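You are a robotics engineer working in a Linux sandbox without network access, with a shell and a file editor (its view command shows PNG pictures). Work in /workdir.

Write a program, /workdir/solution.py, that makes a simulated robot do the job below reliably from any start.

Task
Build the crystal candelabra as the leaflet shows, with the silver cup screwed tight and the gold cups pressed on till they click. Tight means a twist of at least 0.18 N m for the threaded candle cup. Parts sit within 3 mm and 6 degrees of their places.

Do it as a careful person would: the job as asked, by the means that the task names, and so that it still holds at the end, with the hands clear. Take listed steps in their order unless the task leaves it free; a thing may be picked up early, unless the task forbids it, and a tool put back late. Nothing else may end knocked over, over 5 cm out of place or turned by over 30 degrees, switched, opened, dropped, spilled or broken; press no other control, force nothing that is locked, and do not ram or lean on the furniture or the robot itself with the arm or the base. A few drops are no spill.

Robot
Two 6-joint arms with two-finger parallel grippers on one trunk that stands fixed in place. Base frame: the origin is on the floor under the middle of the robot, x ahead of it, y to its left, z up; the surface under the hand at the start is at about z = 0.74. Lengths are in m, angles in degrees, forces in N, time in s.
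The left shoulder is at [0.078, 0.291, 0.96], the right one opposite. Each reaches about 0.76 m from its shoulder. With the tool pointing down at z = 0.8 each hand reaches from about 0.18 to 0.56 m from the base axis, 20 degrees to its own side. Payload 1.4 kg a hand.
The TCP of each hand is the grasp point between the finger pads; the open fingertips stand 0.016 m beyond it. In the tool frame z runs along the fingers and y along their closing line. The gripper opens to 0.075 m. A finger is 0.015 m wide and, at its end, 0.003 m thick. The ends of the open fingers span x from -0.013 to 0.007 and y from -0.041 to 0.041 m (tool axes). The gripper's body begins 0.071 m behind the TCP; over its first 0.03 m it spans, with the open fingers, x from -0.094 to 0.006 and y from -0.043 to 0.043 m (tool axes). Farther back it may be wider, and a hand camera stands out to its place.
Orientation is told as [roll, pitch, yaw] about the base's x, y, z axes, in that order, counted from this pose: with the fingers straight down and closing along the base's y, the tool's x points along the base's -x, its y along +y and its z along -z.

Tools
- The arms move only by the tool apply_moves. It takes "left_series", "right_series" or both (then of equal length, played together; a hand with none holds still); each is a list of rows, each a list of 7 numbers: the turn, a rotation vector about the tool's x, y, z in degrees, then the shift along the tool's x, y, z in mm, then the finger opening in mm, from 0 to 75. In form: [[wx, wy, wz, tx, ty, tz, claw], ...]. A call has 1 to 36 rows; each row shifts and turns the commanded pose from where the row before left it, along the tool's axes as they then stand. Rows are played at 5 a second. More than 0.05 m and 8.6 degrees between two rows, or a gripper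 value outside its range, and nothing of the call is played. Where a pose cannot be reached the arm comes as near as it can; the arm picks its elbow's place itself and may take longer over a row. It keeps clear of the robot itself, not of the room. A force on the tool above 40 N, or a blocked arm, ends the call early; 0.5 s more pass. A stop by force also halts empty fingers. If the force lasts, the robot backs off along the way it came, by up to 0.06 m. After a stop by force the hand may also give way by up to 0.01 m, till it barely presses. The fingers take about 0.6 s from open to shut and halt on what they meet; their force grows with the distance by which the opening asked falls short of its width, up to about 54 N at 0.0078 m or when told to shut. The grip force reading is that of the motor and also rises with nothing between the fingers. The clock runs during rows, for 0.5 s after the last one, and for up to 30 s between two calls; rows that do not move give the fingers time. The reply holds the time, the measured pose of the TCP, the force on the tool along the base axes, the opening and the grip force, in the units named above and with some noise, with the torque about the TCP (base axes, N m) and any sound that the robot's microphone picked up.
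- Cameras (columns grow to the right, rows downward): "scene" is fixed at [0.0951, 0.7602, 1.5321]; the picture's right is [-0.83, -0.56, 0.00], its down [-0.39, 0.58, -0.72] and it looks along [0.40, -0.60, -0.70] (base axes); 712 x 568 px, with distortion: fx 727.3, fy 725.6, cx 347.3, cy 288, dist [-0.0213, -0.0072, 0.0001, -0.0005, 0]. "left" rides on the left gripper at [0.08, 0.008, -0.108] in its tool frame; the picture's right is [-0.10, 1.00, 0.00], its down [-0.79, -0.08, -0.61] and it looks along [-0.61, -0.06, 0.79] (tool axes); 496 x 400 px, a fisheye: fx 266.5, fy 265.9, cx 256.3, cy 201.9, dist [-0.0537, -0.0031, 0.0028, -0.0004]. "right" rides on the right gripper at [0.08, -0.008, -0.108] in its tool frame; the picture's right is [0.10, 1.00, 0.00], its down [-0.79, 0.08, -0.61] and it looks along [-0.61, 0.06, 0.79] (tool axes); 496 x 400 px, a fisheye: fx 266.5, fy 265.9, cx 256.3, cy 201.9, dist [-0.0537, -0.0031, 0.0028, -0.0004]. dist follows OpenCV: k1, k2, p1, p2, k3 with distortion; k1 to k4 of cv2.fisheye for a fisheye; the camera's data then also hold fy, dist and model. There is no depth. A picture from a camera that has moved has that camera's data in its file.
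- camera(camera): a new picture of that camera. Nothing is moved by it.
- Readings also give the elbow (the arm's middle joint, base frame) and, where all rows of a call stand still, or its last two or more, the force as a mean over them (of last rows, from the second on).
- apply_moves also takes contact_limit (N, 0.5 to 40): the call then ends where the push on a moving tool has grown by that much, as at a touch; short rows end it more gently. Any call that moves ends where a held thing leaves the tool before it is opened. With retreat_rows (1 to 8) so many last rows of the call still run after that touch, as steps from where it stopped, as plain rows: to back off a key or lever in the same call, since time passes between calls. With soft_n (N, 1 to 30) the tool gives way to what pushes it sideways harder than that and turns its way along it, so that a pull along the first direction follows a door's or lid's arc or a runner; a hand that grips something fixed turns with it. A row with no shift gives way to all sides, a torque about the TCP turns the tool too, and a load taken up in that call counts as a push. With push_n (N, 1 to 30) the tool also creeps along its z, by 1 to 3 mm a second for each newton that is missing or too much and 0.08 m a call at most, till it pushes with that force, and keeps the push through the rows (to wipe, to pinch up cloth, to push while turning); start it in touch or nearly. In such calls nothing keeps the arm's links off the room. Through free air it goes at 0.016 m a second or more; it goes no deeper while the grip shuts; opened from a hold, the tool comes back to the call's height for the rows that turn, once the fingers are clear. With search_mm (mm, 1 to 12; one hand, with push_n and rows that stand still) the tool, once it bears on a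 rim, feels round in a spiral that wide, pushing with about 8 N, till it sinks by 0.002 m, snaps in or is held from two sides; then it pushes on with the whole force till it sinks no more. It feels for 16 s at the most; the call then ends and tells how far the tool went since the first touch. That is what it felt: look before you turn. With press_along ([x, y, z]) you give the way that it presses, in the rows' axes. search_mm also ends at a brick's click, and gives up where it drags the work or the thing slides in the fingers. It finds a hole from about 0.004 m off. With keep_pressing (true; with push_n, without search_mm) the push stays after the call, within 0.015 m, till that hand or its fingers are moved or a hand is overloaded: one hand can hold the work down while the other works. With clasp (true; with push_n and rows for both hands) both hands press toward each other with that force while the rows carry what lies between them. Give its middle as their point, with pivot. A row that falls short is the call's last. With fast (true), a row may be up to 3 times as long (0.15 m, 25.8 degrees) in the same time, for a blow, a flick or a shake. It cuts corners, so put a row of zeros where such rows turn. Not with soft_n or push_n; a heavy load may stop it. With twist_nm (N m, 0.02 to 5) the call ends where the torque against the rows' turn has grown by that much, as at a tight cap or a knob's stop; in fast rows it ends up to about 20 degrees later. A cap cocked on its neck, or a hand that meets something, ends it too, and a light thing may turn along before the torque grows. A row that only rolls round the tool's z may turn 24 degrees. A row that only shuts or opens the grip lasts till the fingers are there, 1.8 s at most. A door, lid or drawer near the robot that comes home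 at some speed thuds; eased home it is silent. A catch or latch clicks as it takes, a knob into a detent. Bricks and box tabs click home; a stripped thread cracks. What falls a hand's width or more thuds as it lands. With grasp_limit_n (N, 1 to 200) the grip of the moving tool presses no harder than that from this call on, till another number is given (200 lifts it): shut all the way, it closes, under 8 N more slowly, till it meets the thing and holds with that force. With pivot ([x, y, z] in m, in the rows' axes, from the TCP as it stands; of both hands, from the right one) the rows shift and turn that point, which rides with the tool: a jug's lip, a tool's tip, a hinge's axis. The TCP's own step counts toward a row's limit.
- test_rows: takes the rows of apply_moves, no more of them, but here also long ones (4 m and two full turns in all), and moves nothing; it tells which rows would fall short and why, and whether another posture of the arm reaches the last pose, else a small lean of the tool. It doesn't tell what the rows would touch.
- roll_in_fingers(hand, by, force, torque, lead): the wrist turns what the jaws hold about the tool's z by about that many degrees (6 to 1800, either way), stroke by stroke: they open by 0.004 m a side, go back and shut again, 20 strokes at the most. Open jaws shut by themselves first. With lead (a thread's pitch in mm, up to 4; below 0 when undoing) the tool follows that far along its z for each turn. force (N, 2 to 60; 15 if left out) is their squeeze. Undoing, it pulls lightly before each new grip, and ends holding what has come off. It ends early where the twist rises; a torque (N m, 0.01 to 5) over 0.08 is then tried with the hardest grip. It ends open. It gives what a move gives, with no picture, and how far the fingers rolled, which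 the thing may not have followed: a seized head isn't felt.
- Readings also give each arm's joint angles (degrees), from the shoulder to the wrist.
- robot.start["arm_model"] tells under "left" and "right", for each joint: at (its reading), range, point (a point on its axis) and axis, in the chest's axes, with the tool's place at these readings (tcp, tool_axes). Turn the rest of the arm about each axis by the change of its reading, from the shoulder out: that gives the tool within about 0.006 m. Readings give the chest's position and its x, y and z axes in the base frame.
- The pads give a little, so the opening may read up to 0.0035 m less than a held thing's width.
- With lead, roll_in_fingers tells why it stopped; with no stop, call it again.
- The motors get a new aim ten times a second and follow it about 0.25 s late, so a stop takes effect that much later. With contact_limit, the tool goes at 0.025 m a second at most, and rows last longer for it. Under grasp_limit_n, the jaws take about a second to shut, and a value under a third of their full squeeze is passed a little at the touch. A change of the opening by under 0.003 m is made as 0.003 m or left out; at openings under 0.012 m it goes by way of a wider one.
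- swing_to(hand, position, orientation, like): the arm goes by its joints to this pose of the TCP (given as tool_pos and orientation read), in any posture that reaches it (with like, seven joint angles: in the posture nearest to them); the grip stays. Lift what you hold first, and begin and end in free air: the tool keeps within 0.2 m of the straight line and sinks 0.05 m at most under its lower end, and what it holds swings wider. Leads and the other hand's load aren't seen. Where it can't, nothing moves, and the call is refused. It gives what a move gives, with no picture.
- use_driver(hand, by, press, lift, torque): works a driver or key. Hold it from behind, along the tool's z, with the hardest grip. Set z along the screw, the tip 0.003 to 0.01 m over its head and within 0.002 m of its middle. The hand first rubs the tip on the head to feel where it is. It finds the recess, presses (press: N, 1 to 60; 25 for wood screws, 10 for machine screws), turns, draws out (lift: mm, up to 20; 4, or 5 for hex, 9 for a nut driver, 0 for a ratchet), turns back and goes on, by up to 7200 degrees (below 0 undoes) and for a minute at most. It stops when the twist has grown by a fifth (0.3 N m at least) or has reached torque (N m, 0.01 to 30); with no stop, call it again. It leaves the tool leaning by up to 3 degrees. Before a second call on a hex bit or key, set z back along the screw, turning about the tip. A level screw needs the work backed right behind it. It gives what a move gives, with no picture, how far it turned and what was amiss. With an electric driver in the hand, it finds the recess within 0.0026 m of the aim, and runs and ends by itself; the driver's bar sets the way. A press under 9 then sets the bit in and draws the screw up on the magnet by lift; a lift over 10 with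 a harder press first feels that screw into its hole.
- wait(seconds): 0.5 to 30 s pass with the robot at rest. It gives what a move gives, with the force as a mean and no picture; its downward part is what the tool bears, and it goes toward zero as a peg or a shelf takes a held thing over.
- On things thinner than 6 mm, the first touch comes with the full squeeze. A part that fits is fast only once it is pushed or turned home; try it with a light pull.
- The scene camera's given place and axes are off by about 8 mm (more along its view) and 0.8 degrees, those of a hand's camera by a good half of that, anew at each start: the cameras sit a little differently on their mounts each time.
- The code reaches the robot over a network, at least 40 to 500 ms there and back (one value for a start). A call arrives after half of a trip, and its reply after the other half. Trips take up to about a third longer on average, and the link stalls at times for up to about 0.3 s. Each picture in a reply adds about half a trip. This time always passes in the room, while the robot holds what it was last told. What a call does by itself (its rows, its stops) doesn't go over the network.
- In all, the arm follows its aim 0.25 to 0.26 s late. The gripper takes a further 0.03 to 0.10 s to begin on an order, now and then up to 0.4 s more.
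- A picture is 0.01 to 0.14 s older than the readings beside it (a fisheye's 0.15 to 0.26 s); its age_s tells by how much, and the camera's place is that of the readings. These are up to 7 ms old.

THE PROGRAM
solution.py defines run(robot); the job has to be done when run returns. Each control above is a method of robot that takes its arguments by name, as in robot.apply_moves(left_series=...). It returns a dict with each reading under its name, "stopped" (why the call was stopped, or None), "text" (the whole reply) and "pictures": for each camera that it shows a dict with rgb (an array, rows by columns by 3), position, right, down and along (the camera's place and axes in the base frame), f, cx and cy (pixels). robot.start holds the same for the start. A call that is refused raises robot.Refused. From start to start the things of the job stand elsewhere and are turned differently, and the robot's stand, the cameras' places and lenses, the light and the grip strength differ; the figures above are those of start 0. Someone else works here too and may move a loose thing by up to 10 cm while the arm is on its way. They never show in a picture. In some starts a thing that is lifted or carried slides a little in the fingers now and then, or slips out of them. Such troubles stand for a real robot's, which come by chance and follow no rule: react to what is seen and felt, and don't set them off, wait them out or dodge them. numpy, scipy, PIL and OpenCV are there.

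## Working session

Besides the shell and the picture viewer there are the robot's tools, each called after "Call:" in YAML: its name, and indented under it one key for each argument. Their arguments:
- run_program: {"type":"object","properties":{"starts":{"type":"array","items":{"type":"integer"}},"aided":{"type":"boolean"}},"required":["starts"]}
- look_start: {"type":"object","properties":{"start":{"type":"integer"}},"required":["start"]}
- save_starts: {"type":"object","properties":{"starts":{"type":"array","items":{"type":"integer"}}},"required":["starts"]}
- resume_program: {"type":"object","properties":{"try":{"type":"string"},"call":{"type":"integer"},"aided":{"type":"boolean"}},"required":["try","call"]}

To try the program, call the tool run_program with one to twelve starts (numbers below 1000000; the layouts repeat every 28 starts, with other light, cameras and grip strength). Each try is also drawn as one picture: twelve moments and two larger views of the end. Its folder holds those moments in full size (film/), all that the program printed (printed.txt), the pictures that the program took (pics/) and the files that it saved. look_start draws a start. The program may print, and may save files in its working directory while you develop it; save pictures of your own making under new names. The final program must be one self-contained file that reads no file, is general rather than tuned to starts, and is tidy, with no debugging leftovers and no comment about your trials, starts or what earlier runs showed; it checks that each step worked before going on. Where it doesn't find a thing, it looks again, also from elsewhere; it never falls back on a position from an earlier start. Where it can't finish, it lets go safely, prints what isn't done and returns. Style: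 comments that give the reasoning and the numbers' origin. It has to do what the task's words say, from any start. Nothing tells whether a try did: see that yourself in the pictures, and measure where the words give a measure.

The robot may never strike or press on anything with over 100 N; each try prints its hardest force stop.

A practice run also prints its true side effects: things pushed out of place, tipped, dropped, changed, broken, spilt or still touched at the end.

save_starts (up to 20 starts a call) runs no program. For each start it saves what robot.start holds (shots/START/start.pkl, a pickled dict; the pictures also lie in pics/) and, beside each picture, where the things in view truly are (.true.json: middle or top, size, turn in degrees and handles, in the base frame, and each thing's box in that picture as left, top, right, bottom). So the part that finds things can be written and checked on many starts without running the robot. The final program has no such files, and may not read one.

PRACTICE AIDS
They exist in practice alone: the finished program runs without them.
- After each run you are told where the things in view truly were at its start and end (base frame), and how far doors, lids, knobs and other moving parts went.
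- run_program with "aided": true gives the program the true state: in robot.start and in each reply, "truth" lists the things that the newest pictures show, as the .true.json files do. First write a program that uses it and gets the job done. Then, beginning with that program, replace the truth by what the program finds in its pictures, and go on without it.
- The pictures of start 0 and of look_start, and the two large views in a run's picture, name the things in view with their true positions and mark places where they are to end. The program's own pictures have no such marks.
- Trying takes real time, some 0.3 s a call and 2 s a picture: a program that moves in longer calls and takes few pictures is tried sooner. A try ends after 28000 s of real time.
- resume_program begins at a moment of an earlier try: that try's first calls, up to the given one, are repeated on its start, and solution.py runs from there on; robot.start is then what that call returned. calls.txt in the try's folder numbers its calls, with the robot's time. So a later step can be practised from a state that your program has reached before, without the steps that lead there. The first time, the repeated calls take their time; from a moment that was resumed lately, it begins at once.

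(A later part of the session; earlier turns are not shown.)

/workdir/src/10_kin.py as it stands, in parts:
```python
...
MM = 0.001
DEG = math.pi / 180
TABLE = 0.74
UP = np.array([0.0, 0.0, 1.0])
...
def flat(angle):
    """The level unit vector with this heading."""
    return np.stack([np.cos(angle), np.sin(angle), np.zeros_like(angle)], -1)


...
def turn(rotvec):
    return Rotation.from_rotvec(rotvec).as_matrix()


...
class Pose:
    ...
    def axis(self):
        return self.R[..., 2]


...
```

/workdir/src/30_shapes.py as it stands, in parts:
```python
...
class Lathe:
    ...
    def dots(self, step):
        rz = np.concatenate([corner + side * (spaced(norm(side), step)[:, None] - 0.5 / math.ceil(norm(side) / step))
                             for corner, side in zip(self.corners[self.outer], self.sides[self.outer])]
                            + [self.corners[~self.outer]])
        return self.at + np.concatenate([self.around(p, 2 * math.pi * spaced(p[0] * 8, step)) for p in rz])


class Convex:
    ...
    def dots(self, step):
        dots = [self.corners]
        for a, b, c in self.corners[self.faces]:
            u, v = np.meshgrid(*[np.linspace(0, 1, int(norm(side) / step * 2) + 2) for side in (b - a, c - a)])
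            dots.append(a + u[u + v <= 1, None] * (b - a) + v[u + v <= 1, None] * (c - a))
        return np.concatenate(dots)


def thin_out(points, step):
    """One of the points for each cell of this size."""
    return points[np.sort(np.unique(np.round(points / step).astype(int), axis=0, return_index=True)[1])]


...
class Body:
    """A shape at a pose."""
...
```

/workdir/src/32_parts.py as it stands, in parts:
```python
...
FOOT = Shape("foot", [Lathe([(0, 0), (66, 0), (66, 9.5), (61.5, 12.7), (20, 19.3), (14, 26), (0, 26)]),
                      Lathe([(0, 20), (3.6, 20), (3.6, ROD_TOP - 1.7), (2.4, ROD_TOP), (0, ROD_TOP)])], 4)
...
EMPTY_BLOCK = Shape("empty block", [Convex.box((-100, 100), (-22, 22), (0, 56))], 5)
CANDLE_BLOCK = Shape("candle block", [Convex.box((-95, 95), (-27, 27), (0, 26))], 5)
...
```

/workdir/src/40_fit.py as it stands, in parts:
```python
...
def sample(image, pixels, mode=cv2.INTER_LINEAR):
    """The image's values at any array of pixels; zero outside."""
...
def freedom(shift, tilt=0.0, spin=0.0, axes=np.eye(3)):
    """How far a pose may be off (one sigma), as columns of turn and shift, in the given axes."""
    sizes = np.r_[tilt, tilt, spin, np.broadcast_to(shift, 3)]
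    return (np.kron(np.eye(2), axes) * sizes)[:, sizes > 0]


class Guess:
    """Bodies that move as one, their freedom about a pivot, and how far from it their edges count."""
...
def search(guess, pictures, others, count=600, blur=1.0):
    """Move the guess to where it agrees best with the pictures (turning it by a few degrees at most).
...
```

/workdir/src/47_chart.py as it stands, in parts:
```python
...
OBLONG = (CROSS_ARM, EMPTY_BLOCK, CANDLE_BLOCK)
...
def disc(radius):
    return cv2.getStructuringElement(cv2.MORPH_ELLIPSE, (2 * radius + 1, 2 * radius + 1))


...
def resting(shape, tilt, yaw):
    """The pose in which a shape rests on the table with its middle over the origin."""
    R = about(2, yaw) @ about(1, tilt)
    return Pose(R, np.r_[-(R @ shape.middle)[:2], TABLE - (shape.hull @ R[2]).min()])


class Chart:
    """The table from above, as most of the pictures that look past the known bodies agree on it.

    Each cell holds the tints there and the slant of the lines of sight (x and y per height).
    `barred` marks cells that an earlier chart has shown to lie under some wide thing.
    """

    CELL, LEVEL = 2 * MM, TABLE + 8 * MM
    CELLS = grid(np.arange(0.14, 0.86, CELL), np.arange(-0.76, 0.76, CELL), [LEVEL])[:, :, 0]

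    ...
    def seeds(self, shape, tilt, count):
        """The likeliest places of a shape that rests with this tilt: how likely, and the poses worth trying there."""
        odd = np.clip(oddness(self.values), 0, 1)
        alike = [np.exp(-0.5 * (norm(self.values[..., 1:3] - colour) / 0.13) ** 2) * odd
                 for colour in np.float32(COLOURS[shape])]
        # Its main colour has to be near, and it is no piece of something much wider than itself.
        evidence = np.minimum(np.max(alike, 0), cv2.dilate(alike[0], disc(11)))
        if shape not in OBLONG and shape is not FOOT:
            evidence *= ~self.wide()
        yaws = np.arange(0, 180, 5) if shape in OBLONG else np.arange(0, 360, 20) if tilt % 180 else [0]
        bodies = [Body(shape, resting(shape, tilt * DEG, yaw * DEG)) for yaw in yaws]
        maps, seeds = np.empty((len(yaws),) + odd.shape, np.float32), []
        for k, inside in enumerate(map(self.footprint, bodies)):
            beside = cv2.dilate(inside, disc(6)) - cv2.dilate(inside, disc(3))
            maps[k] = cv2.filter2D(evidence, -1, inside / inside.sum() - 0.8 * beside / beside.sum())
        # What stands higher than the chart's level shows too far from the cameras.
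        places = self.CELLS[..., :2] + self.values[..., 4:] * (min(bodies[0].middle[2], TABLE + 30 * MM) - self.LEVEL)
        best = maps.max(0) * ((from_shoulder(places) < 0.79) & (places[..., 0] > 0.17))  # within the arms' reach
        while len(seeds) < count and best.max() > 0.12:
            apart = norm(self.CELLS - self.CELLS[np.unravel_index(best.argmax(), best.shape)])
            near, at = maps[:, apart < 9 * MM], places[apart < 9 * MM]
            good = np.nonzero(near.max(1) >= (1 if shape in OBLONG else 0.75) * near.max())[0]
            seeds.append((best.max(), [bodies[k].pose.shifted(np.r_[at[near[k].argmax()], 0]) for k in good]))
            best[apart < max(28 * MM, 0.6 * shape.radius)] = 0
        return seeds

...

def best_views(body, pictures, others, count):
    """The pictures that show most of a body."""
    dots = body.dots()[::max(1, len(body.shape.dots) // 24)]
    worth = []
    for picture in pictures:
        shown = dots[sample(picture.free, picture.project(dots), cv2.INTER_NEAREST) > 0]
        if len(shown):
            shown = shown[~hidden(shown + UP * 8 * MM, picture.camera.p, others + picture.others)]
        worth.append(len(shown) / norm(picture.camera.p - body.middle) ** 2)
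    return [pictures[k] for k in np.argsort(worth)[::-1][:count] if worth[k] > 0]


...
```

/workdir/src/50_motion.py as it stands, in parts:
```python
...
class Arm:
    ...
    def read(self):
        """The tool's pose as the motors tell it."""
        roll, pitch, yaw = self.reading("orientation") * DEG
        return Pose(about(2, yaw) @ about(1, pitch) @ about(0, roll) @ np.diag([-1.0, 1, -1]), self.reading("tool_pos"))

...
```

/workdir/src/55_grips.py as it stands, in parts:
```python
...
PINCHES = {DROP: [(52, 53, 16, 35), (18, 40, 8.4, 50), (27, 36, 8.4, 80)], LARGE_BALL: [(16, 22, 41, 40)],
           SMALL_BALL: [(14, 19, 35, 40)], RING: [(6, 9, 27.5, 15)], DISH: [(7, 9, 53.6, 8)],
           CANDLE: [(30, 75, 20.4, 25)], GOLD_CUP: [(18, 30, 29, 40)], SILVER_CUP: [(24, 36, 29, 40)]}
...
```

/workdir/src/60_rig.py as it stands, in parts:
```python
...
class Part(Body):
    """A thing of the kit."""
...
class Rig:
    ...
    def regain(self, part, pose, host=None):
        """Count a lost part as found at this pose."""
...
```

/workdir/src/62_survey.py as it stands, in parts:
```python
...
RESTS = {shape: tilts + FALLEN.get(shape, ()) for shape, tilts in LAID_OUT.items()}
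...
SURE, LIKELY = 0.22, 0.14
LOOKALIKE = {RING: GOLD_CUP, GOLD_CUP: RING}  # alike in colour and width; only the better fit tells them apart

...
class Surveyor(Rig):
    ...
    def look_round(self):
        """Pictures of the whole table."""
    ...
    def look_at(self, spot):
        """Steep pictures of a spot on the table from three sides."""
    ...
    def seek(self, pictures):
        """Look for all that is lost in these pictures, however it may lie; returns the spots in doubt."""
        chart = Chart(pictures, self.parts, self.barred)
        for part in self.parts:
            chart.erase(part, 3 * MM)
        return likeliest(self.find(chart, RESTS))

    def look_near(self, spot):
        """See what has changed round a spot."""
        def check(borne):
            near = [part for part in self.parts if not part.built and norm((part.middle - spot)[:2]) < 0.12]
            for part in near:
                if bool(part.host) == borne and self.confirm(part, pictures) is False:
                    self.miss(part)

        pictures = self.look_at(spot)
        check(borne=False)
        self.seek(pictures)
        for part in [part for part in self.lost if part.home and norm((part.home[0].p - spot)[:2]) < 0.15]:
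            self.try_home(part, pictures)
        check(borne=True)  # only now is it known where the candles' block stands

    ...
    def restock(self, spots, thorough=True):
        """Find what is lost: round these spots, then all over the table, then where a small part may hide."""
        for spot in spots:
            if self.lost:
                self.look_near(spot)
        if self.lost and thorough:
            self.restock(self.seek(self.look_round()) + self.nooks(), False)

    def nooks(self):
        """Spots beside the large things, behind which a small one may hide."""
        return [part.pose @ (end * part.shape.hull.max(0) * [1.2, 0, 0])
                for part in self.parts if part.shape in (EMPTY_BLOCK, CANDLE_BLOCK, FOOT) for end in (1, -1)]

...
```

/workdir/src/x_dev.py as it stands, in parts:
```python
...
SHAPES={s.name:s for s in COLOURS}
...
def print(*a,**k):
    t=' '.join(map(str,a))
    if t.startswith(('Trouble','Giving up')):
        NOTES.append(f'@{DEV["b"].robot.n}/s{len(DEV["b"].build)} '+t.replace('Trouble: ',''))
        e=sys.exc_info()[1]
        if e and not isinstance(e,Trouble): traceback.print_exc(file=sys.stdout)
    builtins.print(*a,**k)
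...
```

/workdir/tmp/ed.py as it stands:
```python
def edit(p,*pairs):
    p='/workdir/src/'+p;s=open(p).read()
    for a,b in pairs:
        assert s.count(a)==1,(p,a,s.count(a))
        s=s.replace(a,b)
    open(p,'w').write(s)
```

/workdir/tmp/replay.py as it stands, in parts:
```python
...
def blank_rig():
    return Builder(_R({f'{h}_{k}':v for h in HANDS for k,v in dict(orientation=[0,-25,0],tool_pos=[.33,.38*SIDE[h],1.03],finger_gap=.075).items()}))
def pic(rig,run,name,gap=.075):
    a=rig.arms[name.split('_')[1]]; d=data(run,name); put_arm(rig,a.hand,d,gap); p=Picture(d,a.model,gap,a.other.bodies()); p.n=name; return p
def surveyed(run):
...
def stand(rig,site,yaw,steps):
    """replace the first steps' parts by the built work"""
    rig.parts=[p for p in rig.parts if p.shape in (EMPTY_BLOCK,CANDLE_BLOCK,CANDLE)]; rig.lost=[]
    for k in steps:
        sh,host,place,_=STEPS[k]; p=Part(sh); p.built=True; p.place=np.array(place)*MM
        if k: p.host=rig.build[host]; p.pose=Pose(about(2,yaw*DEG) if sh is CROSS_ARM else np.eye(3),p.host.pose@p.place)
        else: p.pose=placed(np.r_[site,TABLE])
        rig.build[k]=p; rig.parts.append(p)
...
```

View /workdir/tmp/a.png

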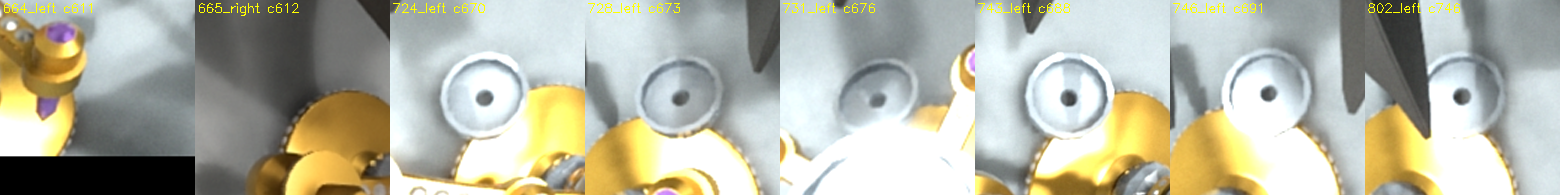

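```bash
cd /workdir/tmp; export OMP_NUM_THREADS=1 OPENBLAS_NUM_THREADS=1; python3 - <<'E'
from ed import edit
edit('47_chart.py',
('''class Chart:
''','''def headings(shape, tilt):
    """The yaws at which a shape that rests with this tilt is worth trying."""
    return (np.arange(0, 180, 5) if shape in OBLONG else np.arange(0, 360, 20) if tilt % 180 else np.zeros(1)) * DEG


class Chart:
'''),
('''        yaws = np.arange(0, 180, 5) if shape in OBLONG else np.arange(0, 360, 20) if tilt % 180 else [0]
        bodies = [Body(shape, resting(shape, tilt * DEG, yaw * DEG)) for yaw in yaws]
        maps, seeds = np.empty((len(yaws),) + odd.shape, np.float32), []
''','''        bodies = [Body(shape, resting(shape, tilt * DEG, yaw)) for yaw in headings(shape, tilt)]
        maps, seeds = np.empty((len(bodies),) + odd.shape, np.float32), []
'''),
('''def best_views(''','''def perches(shape, tilt, ground):
    """Poses, 12 mm apart, in which a shape may have come to lie on a surface (given as dots) or to lean against it."""
    def pixels(points):
        return (points - Chart.CELLS[0, 0])[..., 1::-1] / Chart.CELL

    def rise(R, places):
        """How high the shape's middle stays when it is let down at these places."""
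        offsets = skin @ R.swapaxes(1, 2)
        return (sample(relief, pixels(places[:, None] + offsets)) - offsets[..., 2]).max(1)

    relief, skin = np.zeros(Chart.CELLS.shape[:2], np.float32), thin_out(shape.dots, 4 * MM) - shape.middle
    cells = np.clip(np.rint(pixels(ground)).astype(int)[:, ::-1], 0, np.array(relief.shape) - 1)
    np.maximum.at(relief, tuple(cells.T), ground[:, 2] - TABLE)
    relief = cv2.morphologyEx(relief, cv2.MORPH_CLOSE, disc(2))
    everywhere = Chart.CELLS[::6, ::6].reshape(-1, 3) * [1, 1, 0]
    near = everywhere[cKDTree(ground[:, :2]).query(everywhere[:, :2])[0] < shape.radius]
    for yaw in headings(shape, tilt):
        R = np.tile(resting(shape, tilt * DEG, yaw).R, (len(near), 1, 1))
        off_table = rise(R, near) > rise(R[:1], -np.ones((1, 3))) + 1 * MM
        R, places = R[off_table], near[off_table]
        # It tips, in ever smaller steps, whichever way lowers its middle most.
        for step in (12, 12, 8, 5, 3):
            tips = turn(np.r_[np.zeros((1, 3)), flat(np.arange(0, 360, 45) * DEG) * step * DEG])
            R = tips[np.argmin([rise(tip @ R, places) for tip in tips], 0)] @ R
        yield from map(Pose, R, places + UP * (TABLE + rise(R, places)[:, None]) - R @ shape.middle)


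def best_views('''))
edit('62_survey.py',
('''            self.restock(self.seek(self.look_round()) + self.nooks(), False)
''','''            self.restock(self.seek(self.look_round()) + self.nooks(), False)
            for bearer in [part for part in self.parts if part.shape in BEARERS]:
                if small := [part for part in self.lost if part.shape in PINCHES]:
                    self.seek_on(bearer, small, self.look_at(bearer.middle))
'''),
('''for part in self.parts if part.shape in (EMPTY_BLOCK, CANDLE_BLOCK, FOOT) for end in (1, -1)]''','''for part in self.parts if part.shape in BEARERS for end in (1, -1)]'''),
('''    def look_near(self, spot):''','''    def seek_on(self, bearer, parts, pictures):
        """Look for lost parts on or against a large thing, where the chart is blind: by their edges, pose by pose."""
        ground = bearer.dots()[bearer.dots()[:, 2] < TABLE + 60 * MM]
        for part in parts:
            guesses = [Guess([Body(part.shape, pose)], freedom(np.array([4, 4, 2]) * MM, 3 * DEG, 6 * DEG))
                       for tilt in RESTS[part.shape] for pose in perches(part.shape, tilt, ground)]
            # The first round does not even ask what hides them, since there are thousands.
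            guesses = sorted(guesses, key=lambda guess: -search(guess, pictures, [], 48, 2.0))[:200]
            guesses = sorted(guesses, key=lambda guess: -search(guess, pictures, self.parts, 400, 1.5))[:15]
            guesses = [Guess(guess.bodies, freedom(1.5 * MM, 2.5 * DEG, 3 * DEG)) for guess in guesses]
            for guess in guesses:
                search(guess, pictures, self.parts)
                fit([guess], pictures, self.parts)
            best = max(guesses, key=lambda guess: guess.score * min(guess.seen / 300, 1))
            if best.score * min(best.seen / 300, 1) > SURE:
                part.score = best.score
                self.regain(part, best.bodies[0].pose)

    def look_near(self, spot):'''),
('''LOOKALIKE = {''','''BEARERS = (FOOT, EMPTY_BLOCK, CANDLE_BLOCK)  # what a small part may fall onto, or hide behind
LOOKALIKE = {'''))
E
cd ..; cat > tmp/r1016.py <<'E'
__name__='x'; exec(open('/workdir/tmp/replay.py').read())
run='064_start1016'; rig=surveyed(run)
sets=[('724_left','728_left','731_left')]
ims=[]
_fit=fit
LOG=[]
def fit(gs,*a,**k): _fit(gs,*a,**k); LOG.append(gs[0])
for S in sets:
    pics=[]
    for n in S: rig.reading=dict(blank_rig().reading); pics.append(pic(rig,run,n))
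    stand(rig,np.array([0.412,0.1225]),90,range(12)); 
    g=Guess(list(rig.build.values()),freedom([2*MM,2*MM,0])); search(g,pics,[]); fit([g],pics,[]); print('work',rig.build[0].pose.p,g.score)
    keep=list(rig.parts)
    for sh in [SHAPES[s] for s in sys.argv[1:]]:
        rig.parts=list(keep); part=Part(sh); rig.lost=[part]; t=time.time(); LOG.clear()
        rig.seek_on(rig.build[0],[part],pics)
        L=sorted(LOG,key=lambda g:-g.score*min(g.seen/300,1))
        print(sh.name,'FOUND' if not rig.lost else '-',f'{time.time()-t:.0f}s',[(round(g.score,2),int(g.seen),((g.bodies[0].middle-rig.build[0].pose.p)/MM).round().tolist(),g.bodies[0].pose.axis.round(2).tolist()) for g in L[:2]],flush=True)
E
python3 tmp/r1016.py "drip dish" "spacer ring" "large ball" "drop" & python3 tmp/r1016.py "gold cup" "candle" "small ball"; wait
```

```text
work [0.41 0.12 0.74] 0.349589252360234
drip dish FOUND 11s [(np.float64(0.57), 1308, [-50.0, -59.0, 14.0], [-0.25, -0.26, 0.93]), (np.float64(0.56), 1308, [-50.0, -59.0, 15.0], [-0.25, -0.27, 0.93])]
spacer ring FOUND 19s [(np.float64(0.23), 448, [-48.0, -51.0, 17.0], [0.26, 0.76, -0.6]), (np.float64(0.22), 448, [-48.0, -51.0, 16.0], [-0.27, -0.76, 0.59])]
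work [0.41 0.12 0.74] 0.349589252360234
gold cup - 45s [(np.float64(0.22), 695, [-48.0, -53.0, 22.0], [-0.37, -0.45, 0.81]), (np.float64(0.19), 758, [-48.0, -54.0, 25.0], [-0.18, -0.32, 0.93])]
large ball FOUND 37s [(np.float64(0.3), 488, [-49.0, -59.0, 20.0], [-0.7, -0.68, 0.22]), (np.float64(0.28), 585, [-49.0, -60.0, 20.0], [-0.43, -0.53, 0.73])]
candle - 33s [(np.float64(0.16), 398, [-2.0, -89.0, 17.0], [0.33, -0.91, -0.24]), (np.float64(0.16), 427, [-4.0, -78.0, 18.0], [0.43, -0.84, -0.33])]
drop FOUND 24s [(np.float64(0.26), 406, [-51.0, 30.0, 13.0], [-0.58, -0.81, 0.06]), (np.float64(0.23), 371, [-31.0, 51.0, 14.0], [0.77, 0.63, 0.1])]
small ball FOUND 32s [(np.float64(0.26), 507, [-52.0, -56.0, 24.0], [-0.05, 0.88, 0.48]), (np.float64(0.26), 572, [-48.0, -58.0, 27.0], [-0.28, -0.32, 0.91])]
```

```bash
cd /workdir; ls src tmp | head -100; wc -l src/*; cat tmp/build.sh
```

```text
src:
00_head.py
10_kin.py
20_cam.py
30_shapes.py
32_parts.py
40_fit.py
45_calib.py
47_chart.py
50_motion.py
55_grips.py
60_rig.py
62_survey.py
64_handle.py
66_seat.py
70_build.py
x_base.py
x_dev.py

tmp:
CK
REST
a.png
a0.png
a1.py
a14.png
a2.py
b.png
bl.py
body.py
body2.py
bodydata.pkl
build.sh
c.py
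c1.py
c1.txt
c2.py
c2.txt
c3.py
c3a.txt
c3b.txt
c4.py
c5.py
c5a.txt
c5b.txt
c6.py
c7.py
c8.py
c8a.pkl
c8b.pkl
c9.py
cal0.pkl
cal1.pkl
cal14.pkl
camm.py
ce_046_start17.pkl
ce_046_start18.pkl
ce_046_start19.pkl
ce_046_start20.pkl
ce_046_start21.pkl
ce_046_start22.pkl
ce_047_start23.pkl
ce_047_start24.pkl
ce_047_start25.pkl
ce_047_start26.pkl
ce_047_start27.pkl
ce_048_start28.pkl
ce_048_start29.pkl
ce_050_start30.pkl
ce_050_start31.pkl
ce_050_start32.pkl
ce_050_start33.pkl
ce_050_start34.pkl
ce_050_start35.pkl
ce_050_start36.pkl
ce_050_start37.pkl
ce_051_start38.pkl
ce_051_start39.pkl
ce_051_start40.pkl
ce_051_start42.pkl
ce_051_start43.pkl
ce_051_start44.pkl
ce_051_start65.pkl
ch.py
ch2.py
chk.py
ck.py
ck_foot.pkl
ck_ring.pkl
cov_051_start38.pkl
dbg.py
e10.py
e11.py
e12.py
e13.py
e14.py
e15.py
e2.py
e3.py
e4.py
    24 src/00_head.py
   299 src/10_kin.py
    69 src/20_cam.py
   181 src/30_shapes.py
    80 src/32_parts.py
   184 src/40_fit.py
   119 src/45_calib.py
   201 src/47_chart.py
   295 src/50_motion.py
   200 src/55_grips.py
   156 src/60_rig.py
   251 src/62_survey.py
   321 src/64_handle.py
   372 src/66_seat.py
   262 src/70_build.py
    78 src/x_base.py
   144 src/x_dev.py
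  3236 total
#!/bin/bash
# build.sh [extra files...]: solution.py = numbered modules + extras
cd /workdir && python3 - "$@" <<'PY'
import glob,sys
text='\n\n\n'.join(open(f).read().strip('\n') for f in sorted(glob.glob('src/[0-9]*.py'))+sys.argv[1:])+'\n'
compile(text,'s','exec');open('solution.py','w').write(text)
PY
```

```bash
cd /workdir; cat src/66_seat.py
```

```text
# ======================================================================================
# Bringing parts to their seats
# ======================================================================================

# How far the fingers should lean from a part's axis when they seat it, and within how much (degrees): enough
# for the camera to see the part's lower end and for the wrist to stay within its range, but no more.
PITCHES = {FOOT: (36, 12), DROP: (15, 60), GOLD_CUP: (20, 25), SILVER_CUP: (20, 25), CANDLE: (45, 25)}
PLAY = {DROP: 1.5, CANDLE: 0.8}  # how near to its seat's middle a part is brought before it enters (mm); else 0.6
HANDOVER = 1.5  # what it costs to pass a part to the other hand
THREAD, NOTCH = 1.25 * MM, 7.5 * DEG  # the rod's pitch, and the steps in which the silver cup is turned
SCREWED = UP * 158.5 * MM  # where it bears on the dish
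# The twist (N m) that has to be read at two notches in a row: 0.18 is asked for, and the joints' friction
# adds 0.1 or so. At 0.5 the foot turns on the table, which spares the thread.
TIGHT = 0.29
FROM_ABOVE = square_grip(HOLDS[SILVER_CUP][0], 0, (-2, 2), 0.0)  # the grip in which it is turned
OFF_CUP = FROM_ABOVE.width + 14 * MM  # the opening at which the fingers swing back round it


class Seat:
    """Where a part belongs on its host (mm, host's frame), and the height at which it first engages."""

    def __init__(self, shape, host, place, top):
        self.shape, self.host, self.place, self.play = shape, host, np.array(place) * MM, PLAY.get(shape, 0.6) * MM
        self.mouth = np.r_[self.place[:2], top * MM]
        self.depth = self.mouth[2] - self.place[2]

    def entered(self):
        """The part far enough in to be let go; the cross arm points across the table."""
        return Body(self.shape, Pose(about(2, 90 * DEG), self.host.pose @ self.mouth - UP * min(self.depth, 12 * MM)))


def ways_to_put(arm, body, obstacles):
    """How an arm can hold a part at this end pose, cheapest first."""
    pitch, spread = PITCHES.get(body.shape, (30, 25))
    grips = [grip for grip in grips_of(body.shape) if grip.seats]
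    costs = {grip: grip.cost + 0.5 * ((grip.pitch - pitch) / spread) ** 2 for grip in grips}
    return reaches(arm, body, {grip: cost for grip, cost in costs.items() if cost < 4}, obstacles, 4.0, putting=True)


class Fitter(Handler):
    """Seats parts under the eyes of both cameras."""

    def plan(self, parts, target):
        """The cheapest way to bring one of these parts to a target, or None.

        That is its cost, the reach for the part and, if the other hand is to take over, that one's ways to put it.
        """
        def best():
            return min([cost for cost, _, _ in plans], default=np.inf)

        obstacles, plans = self.obstacles(), []
        puts = {arm: ways_to_put(arm, target, self.obstacles(but=parts)) for arm in self.arms.values()}
        for arm in puts:
            for part in parts:
                costs = {put.grip: put.cost for put in puts[arm]}
                plans += [(reach.cost, reach, None) for reach in reaches(arm, part, costs, obstacles)]
        for arm in puts if target.shape is not FOOT else ():
            least = HANDOVER + min([put.cost for put in puts[arm.other]], default=np.inf)
            costs = {grip: grip.cost for grip in grips_of(target.shape) if least < best()}
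            takes = [reach for part in parts for reach in reaches(arm, part, costs, obstacles, 2.0)]
            for reach in sorted(takes, key=lambda reach: reach.cost)[:16]:
                if reach.cost + least + 0.2 < best():
                    # The hands are given more room than they need, since a grip never comes out just as planned.
                    found = meetings(arm, reach.grip.tool, reach.grip.width, puts[arm.other][:40], 3.8 * MM)
                    plans += [(reach.cost + cost + HANDOVER, reach, puts[arm.other]) for cost, _, _ in found[:1]]
        return cheapest(plans)

    def present(self, arm, seat):
        """Hold the part over its seat, with the other hand's camera on the spot; False if this arm cannot."""
        actual = arm.grip._replace(tool=arm.in_hand.inv())
        put = cheapest(reaches(arm, seat.entered(), {actual: 0.0}, self.obstacles(), putting=True))
        if put:
            self.attempt = arm, arm.joints(put.tool)
            self.travel(arm, arm.joints(put.tool.shifted(put.way)))
            self.watch(arm, seat)
        return bool(put)

    def watch(self, arm, seat):
        """Put the other hand where it sees the seat's mouth from the side, square to this hand's line of sight."""
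        spot = seat.host.pose @ seat.mouth
        own = unit(((arm.tool @ arm.model.mount).p - spot) * [1, 1, 0])

        def merit(out):
            return -4 * (out @ own + 0.35) ** 2 - 6 * (out[:, 2] - 0.35) ** 2

        spots = spot + np.array([(x, y, 3) for x in (-9, 9) for y in (-9, 9)]) * MM
        way_down = arm.joints(arm.tool.shifted(-UP * np.linspace(0, 20 * MM + min(seat.depth, 90 * MM), 4)[1:, None]))
        later = [body for q in way_down if np.isfinite(q).all() for body in arm.bodies(q)]
        self.face(arm.other, spot, merit, (0.14, 0.26), arm.bodies() + self.parts, spots, later)

    def see_build(self, pictures, again=False):
        """Follow the work as a whole, which no single stray edge can lead astray."""
        whole = self.family(next(part for part in self.parts if part.shape is FOOT))
        # Its heights are known better than a picture tells them, so each look begins from a level stack.
        for part in whole:
            place = part.host.pose @ part.place if part.host else np.r_[part.pose.p[:2], TABLE]
            part.pose = Pose(swing(part.pose.axis, UP) @ part.pose.R, place)
        others, before = self.others(*whole), [part.pose for part in whole]
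        search(Guess(whole, freedom(np.array([2, 2, 1]) * MM)), pictures, others)
        # In postures unlike those of the survey a camera can be off by more than a fit draws in. So the work is
        # put where the first camera sees it, and the second camera where it agrees with that.
        shift = displacement(whole, pictures[0], others)
        for part in whole:
            part.pose = part.pose.shifted(shift)
        for picture in pictures[1:]:
            self.arms[picture.hand].nudge[3:] -= displacement(whole, picture, others)
            picture.place(self.arms[picture.hand].nudge)
        # The cross arm is loose on the rod until the silver cup clamps it.
        swinging = [self.family(part) for part in whole if part.shape is CROSS_ARM]
        guesses = [Guess([part for part in whole if part not in sum(swinging, [])], freedom(1 * MM))]
        for bodies in swinging:
            guesses.append(Guess(bodies, freedom(0.6 * MM, 0.7 * DEG, 2.5 * DEG), bodies[0].pose.p))
            search(guesses[1], pictures, self.others(*bodies))
        fit(guesses, pictures, others, reach=3, play=2)
        # What is where it should be scores 0.3 or more, and what is not there at all 0.12 at most.
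        if swinging and guesses[1].score < 0.25 and not again:
            for part, pose in zip(whole, before):
                part.pose = pose
            self.find_swing(swinging[0][0], pictures)
            self.see_build(pictures, True)
        elif guesses[0].seen > 400 and max(guess.score for guess in guesses) < 0.12:
            self.miss(whole[0])
            raise Surprise("the work is no longer where it was")
        elif swinging and guesses[1].seen > 1000 and guesses[1].score < 0.12:
            raise Trouble("the cross arm does not show on the rod")

    def find_swing(self, cross, pictures):
        """See how far the cross arm has been turned about the rod."""
        others = self.others(*self.family(cross))
        guesses = [Guess([Body(CROSS_ARM, cross.pose @ spun(angle * DEG))], freedom(1.5 * MM, 0, 2 * DEG), cross.pose.p)
                   for angle in range(-90, 90, 5)]
        best = max(guesses, key=lambda guess: search(guess, pictures, others, 300, 1.5))
        cross.pose = Pose(best.bodies[0].pose.R, cross.pose.p)

    def aim(self, arm, seat, host):
        """Look at the held part and its seat's mouth with both cameras; `host` is moved to where the mouth shows."""
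        pictures, part = [self.picture(arm), self.picture(arm.other)], arm.held
        if host is None:
            self.see_build(pictures)
            self.see_held(arm, pictures)
            host = Body(seat.host.shape, seat.host.pose)
        held, mouth = self.held_guess(arm), Guess([host], freedom(0.7 * MM), host.pose @ seat.mouth, 35 * MM)
        others = self.others(part, seat.host)
        search(held, pictures, others + [host])
        search(mouth, pictures, others + [part], 150)
        fit([held, mouth], pictures, others, reach=3, play=2)
        arm.in_hand, part.score = arm.tool.inv() @ part.pose, held.score
        if held.score < 0.18:
            arm.grip = arm.grip._replace(square=False)  # so that it is set down and taken anew
            raise Trouble(f"the {part} does not show where it should be in the fingers")
        return host

    def has_given_way(self, arm):
        """Whether the held part has swivelled or slid up in the fingers, as a blocked one may with hardly any lag."""
        part, before = arm.held, arm.held.pose.p
        pictures, guess, others = [self.picture(arm), self.picture(arm.other)], self.held_guess(arm), self.others(part)
        search(guess, pictures, others)
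        fit([guess], pictures, others, reach=3, play=2)
        risen, part.pose = (part.pose.p - before)[2], guess.start[0]
        return risen > 3 * MM or guess.score < 0.55 * part.score

    def hold_at(self, arm, place, up=UP):
        """Bring the held part upright, with its lowest point to a place."""
        pose = arm.held.pose
        goal = Pose(swing(pose.axis, up) @ pose.R, place) @ arm.in_hand.inv()
        if arm.model.slack(arm.joints(goal)) < 1 * DEG:
            raise Trouble(f"the {arm.hand} arm cannot hold the {arm.held} upright")
        arm.glide(goal)
        if norm(arm.held.pose.p - place) > 8 * MM:
            raise Trouble(f"the {arm.hand} arm is held back")

    def line_up(self, arm, seat, aside):
        """Bring the held part just above its seat's mouth; returns the host as the cameras see it there."""
        part, up = arm.held, seat.host.pose.axis
        host = self.aim(arm, seat, None)
        if norm((host.pose @ seat.mouth - part.middle)[:2]) > 20 * MM:
            raise Surprise(f"the place for the {part} is not where it was")
        self.hold_at(arm, host.pose @ seat.mouth + up * 6 * MM + aside, up)
        mouth = self.aim(arm, seat, host).pose @ seat.mouth + aside
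        # Always coming down, so that friction holds the joints back the same way as in the entry.
        for rise in (4, 3, 2.5, 2):
            if norm((part.pose.p - mouth)[:2]) < seat.play:
                break
            self.hold_at(arm, mouth + up * rise * MM, up)
        return host

    def lower(self, arm, depth, step):
        """Move the held part straight down; returns how far it fell short."""
        before = arm.held.pose.p
        arm.glide(arm.tool.shifted(-UP * depth), step)
        return depth - (before - arm.held.pose.p)[2]

    def enter(self, arm, seat):
        """Start the held part on its seat. A blocked part shows as lag, since the soft wrist gives first."""
        part, deep = arm.held, min(8 * MM, seat.depth - 1.5 * MM)
        # If it does not go in where the cameras show the seat, it is tried a little to each side: farther
        # along this hand's line of sight than across it, since only the other camera tells that.
        along = unit(((arm.tool @ arm.model.mount).p - part.middle) * [1, 1, 0]) * MM
        across = np.cross(along, UP)
        for aside in (0 * along, 0 * along, 2.5 * along, -2.5 * along, 1.2 * across, -1.2 * across):
            host = self.line_up(arm, seat, aside)
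            mouth = host.pose @ seat.mouth
            # Asking for the same depth again adds a newton or two of push, which helps it down a chamfer.
            for depth in (3 * MM, deep, deep, deep):
                self.lower(arm, part.pose.p[2] - mouth[2] + depth, 2.5 * MM)
                gone = mouth[2] - part.pose.p[2]
                if gone < 0.5 * MM or norm((part.pose.p - mouth)[:2]) > 3 * MM + seat.play:
                    break
                if depth == deep and gone > deep - 2.5 * MM:
                    if self.has_given_way(arm):
                        break
                    return host
            arm.relax()
            self.hold_at(arm, mouth + UP * 14 * MM)
        raise Trouble(f"the {part} does not go onto its place")

    def sink(self, arm, seat, host):
        """Take the part down as far as the hand has room to; it slides the rest."""
        depths = np.linspace(0, arm.held.pose.p[2] - (host.pose @ seat.place)[2], 40)
        q = arm.joints(arm.tool.shifted(-UP * depths[:, None]))
        ok = arm.model.slack(q) > 1 * DEG
        ok[ok] = arm.clearance(q[ok], self.obstacles(arm), arm.gap + SPARE / 2) > 2.5 * MM
        left = depths[max(0, np.argmin(np.r_[ok, False]) - 1)] - 1 * MM
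        while left > 1 * MM:
            depth = min(left, 40 * MM)
            left -= depth
            if self.lower(arm, depth, 6 * MM) > 4 * MM:  # more than friction leaves of a move: it rests on something
                break

    def locate(self, part, seat, pictures):
        """Fit a part near its seat; returns the score, and the offset from the seat as the same pictures show that."""
        part.host, part.built = None, False
        self.see_build(pictures)
        part.pose = Pose(swing(part.pose.axis, seat.host.pose.axis) @ part.pose.R, seat.host.pose @ seat.place)
        guess = Guess([part], freedom(np.array([1, 1, 2.5]) * MM, 2 * DEG, 3 * DEG * (part.shape is CROSS_ARM)))
        search(guess, pictures, self.others(part))
        host = Body(seat.host.shape, seat.host.pose)
        around = Guess([host], freedom(0.7 * MM), host.pose @ seat.place, 45 * MM)
        fit([guess, around], pictures, self.others(part, seat.host), play=2)
        return guess.score * min(guess.seen / 100, 1), part.pose.p - host.pose @ seat.place

    def sits(self, part, seat, pictures):
        """Whether the part shows in its seat, in these pictures or from two new sides; it is then taken as built.

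        The cameras tell its place to 2 mm or so, and a part that has got that near slides home by its own weight.
        """
        for again in (False, True):
            score, off = self.locate(part, seat, self.view_build(part) if again else pictures)
            if score > 0.15 and norm(off) < 4 * MM:
                part.built, part.host, part.place = True, seat.host, seat.place
                return True
        return False

    def view_build(self, part):
        """A picture of a part of the work by each hand, from its own side but where little hides the part."""
        dots, others = thin_out(part.dots(), 6 * MM), self.others(part)
        sides = unit(flat(np.arange(0, 360, 15) * DEG)[:, None] + UP * np.array([[0.1], [0.4], [0.8], [1.5]]))
        sides = sides.reshape(-1, 3)
        shown = np.array([1.01 - hidden(dots, part.middle + 0.25 * side, others).mean() for side in sides])
        shown /= shown.max()
        for arm in self.arms.values():
            wish = unit(np.array([-0.3, SIDE[arm.hand], 0.7]))
            self.face(arm, part.middle, lambda out: 6 * out @ wish + 9 * shown[(out @ sides.T).argmax(1)], (0.16, 0.3))
        return [self.picture(arm) for arm in self.arms.values()]

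    def press(self, arm):
        """Push a gold cup straight down its peg until it clicks.

        That takes some 10 N; at about 21 N the foot would tip over its rim.
        """
        arm.set_claw(0, grasp_limit_n=45)  # so that the pads do not slide under that push
        tool, lag = arm.tool, arm.lag * [1, 1, 1, 1, 1, 0]
        for push in (4, 7, 10, 12, 14, 16, 18, 19.5):
            if "snap" not in self.heard:
                tool = tool.shifted(UP * (arm.tool.p - tool.p)[2])
                arm.load = np.r_[UP * push, arm.in_hand.p]
                arm.play([arm.command(arm.joints(tool), arm.load).plus(lag)] * 3)
        arm.glide(arm.tool, load=NO_LOAD)
        arm.held.fast = "snap" in self.heard
        print("The gold cup has clicked." if arm.held.fast else "The gold cup has not clicked yet.")

    def press_again(self, cup):
        """Take a new grip on a gold cup that sits on its peg, and press it."""
        self.see_build(self.view_build(cup))
        puts = [put for arm in self.arms.values() for put in ways_to_put(arm, cup, self.obstacles(but=[cup]))]
        if not (put := cheapest(puts)):
            raise Trouble("no hand has room to press the gold cup")
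        arm, self.heard = put.arm, ""
        arm.claw = put.opening
        self.travel(arm, arm.joints(put.tool.shifted(put.way)))
        arm.approach(put.tool, put.way, 6 * MM)
        if self.close_on(arm, cup, put.grip):
            self.press(arm)
        self.let_go(arm)
        self.back_off(arm)
        if not cup.fast:
            raise Trouble("the gold cup does not click")

    def screw(self, cup):
        """Run the silver cup down its thread stroke by stroke, then tighten it."""
        obstacles = self.obstacles(but=[cup])
        ranges = [(arm, stroke_range(arm, cup, obstacles)) for arm in self.arms.values()]
        arm, tools = max(ranges, key=lambda choice: len(choice[1].p))
        if (count := len(tools.p)) < 5:
            raise Trouble("no hand has room to turn the silver cup")
        above = arm.joints(tools[:, None].shifted(UP * np.array([[32], [16]]) * MM))
        at = entry = int(np.argmin(strain(arm, above).sum(1) + 0.01 * np.arange(count)))  # where it can come and go
        self.park(arm.other)
        arm.claw = OFF_CUP
        self.travel(arm, above[at, 0])
        self.see_build([self.picture(arm)])
        tools = tools.shifted(cup.pose.p - (tools[0] @ FROM_ABOVE.tool.inv()).p)
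        arm.approach(tools[at], UP * 32 * MM, 6 * MM)

        def turn_to(index, gripping=False, **options):
            """Turn the hand about the cup, and follow its thread down if gripping it; returns why that was stopped."""
            nonlocal at, tools
            steps = np.linspace(at, index, abs(index - at) + 1).astype(int)
            sinking = np.minimum((steps - at) * gripping * THREAD * NOTCH / (2 * math.pi), cup.place[2] - SCREWED[2])
            line = arm.command(arm.joints(tools[steps].shifted(-UP * sinking[:, None])), NO_LOAD)
            stopped = arm.play([line[k] for k in [*range(len(steps)), -1, -1]], **options)
            at = int(np.argmin(norm(tools.R[:, :, 0] - arm.tool.R[:, 0]))) if stopped else index
            sunk = UP * sinking[np.argmin(np.abs(steps - at))]
            tools, cup.place, cup.pose = tools.shifted(-sunk), cup.place - sunk, cup.pose.shifted(-sunk)
            return stopped

        def regrip(index, force):
            arm.relax()
            arm.set_claw(OFF_CUP)
            turn_to(index)
            arm.set_claw(0, grasp_limit_n=force)
            if abs(arm.gap - FROM_ABOVE.width) > 5 * MM:
                raise Trouble(f"the fingers shut to {arm.gap / MM:.1f} mm on the silver cup")

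        # It takes about 3.3 turns. Where the twist rises, it is tried notch by notch with the hardest grip.
        for _ in range(math.ceil(7 * 2 * math.pi / NOTCH / (count - 1))):
            regrip(0, 30)
            if turn_to(count - 1, True, twist_nm=0.12):
                regrip(max(0, count // 2 - 8), 200)
                twists = [0]
                while at < count - 1 and not turn_to(at + 1, True):
                    twists.append(arm.reading("ft_torque")[2])
                    if min(twists[-2:]) > TIGHT:
                        print(f"The twist on the silver cup reads {twists[-1]:.2f} N m.")
                        arm.relax()
                        arm.set_claw(OFF_CUP)
                        turn_to(entry)
                        return self.back_off(arm)
        raise Trouble("the silver cup does not get tight")

    def tighten(self, cup):
        """Screw the silver cup on, and see that it has come down onto the dish."""
        self.screw(cup)
        seat = Seat(SILVER_CUP, cup.host, SCREWED / MM, ROD_TOP)
        _, off = self.locate(cup, seat, self.view_build(cup))
        cup.host, cup.built, cup.place = seat.host, True, seat.place
        if off[2] > 2.5 * MM:  # two turns short, which is more than the cameras can be wrong by
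            cup.place = seat.place + UP * min(off[2], 4 * MM)
            raise Trouble("the silver cup is tight before it is down")
        cup.fast = True


def stroke_range(arm, cup, obstacles):
    """The longest run of tool poses round the cup, clockwise from above, that an arm can pass through."""
    tools = Pose(about(2, np.arange(32, -32, -1) * NOTCH), cup.pose.p) @ FROM_ABOVE.tool
    q = arm.joints(tools)
    ok = (arm.model.slack(q) > 4 * DEG) & (arm.model.slack(arm.joints(tools.shifted(UP * 3 * MM))) > 3 * DEG)
    ok[ok] = arm.clearance(q[ok], obstacles, OFF_CUP) > 4 * MM
    runs, _ = ndimage.label(ok)
    return tools[np.nonzero(runs == 1 + np.argmax(np.bincount(runs, minlength=2)[1:]))[0]]
```

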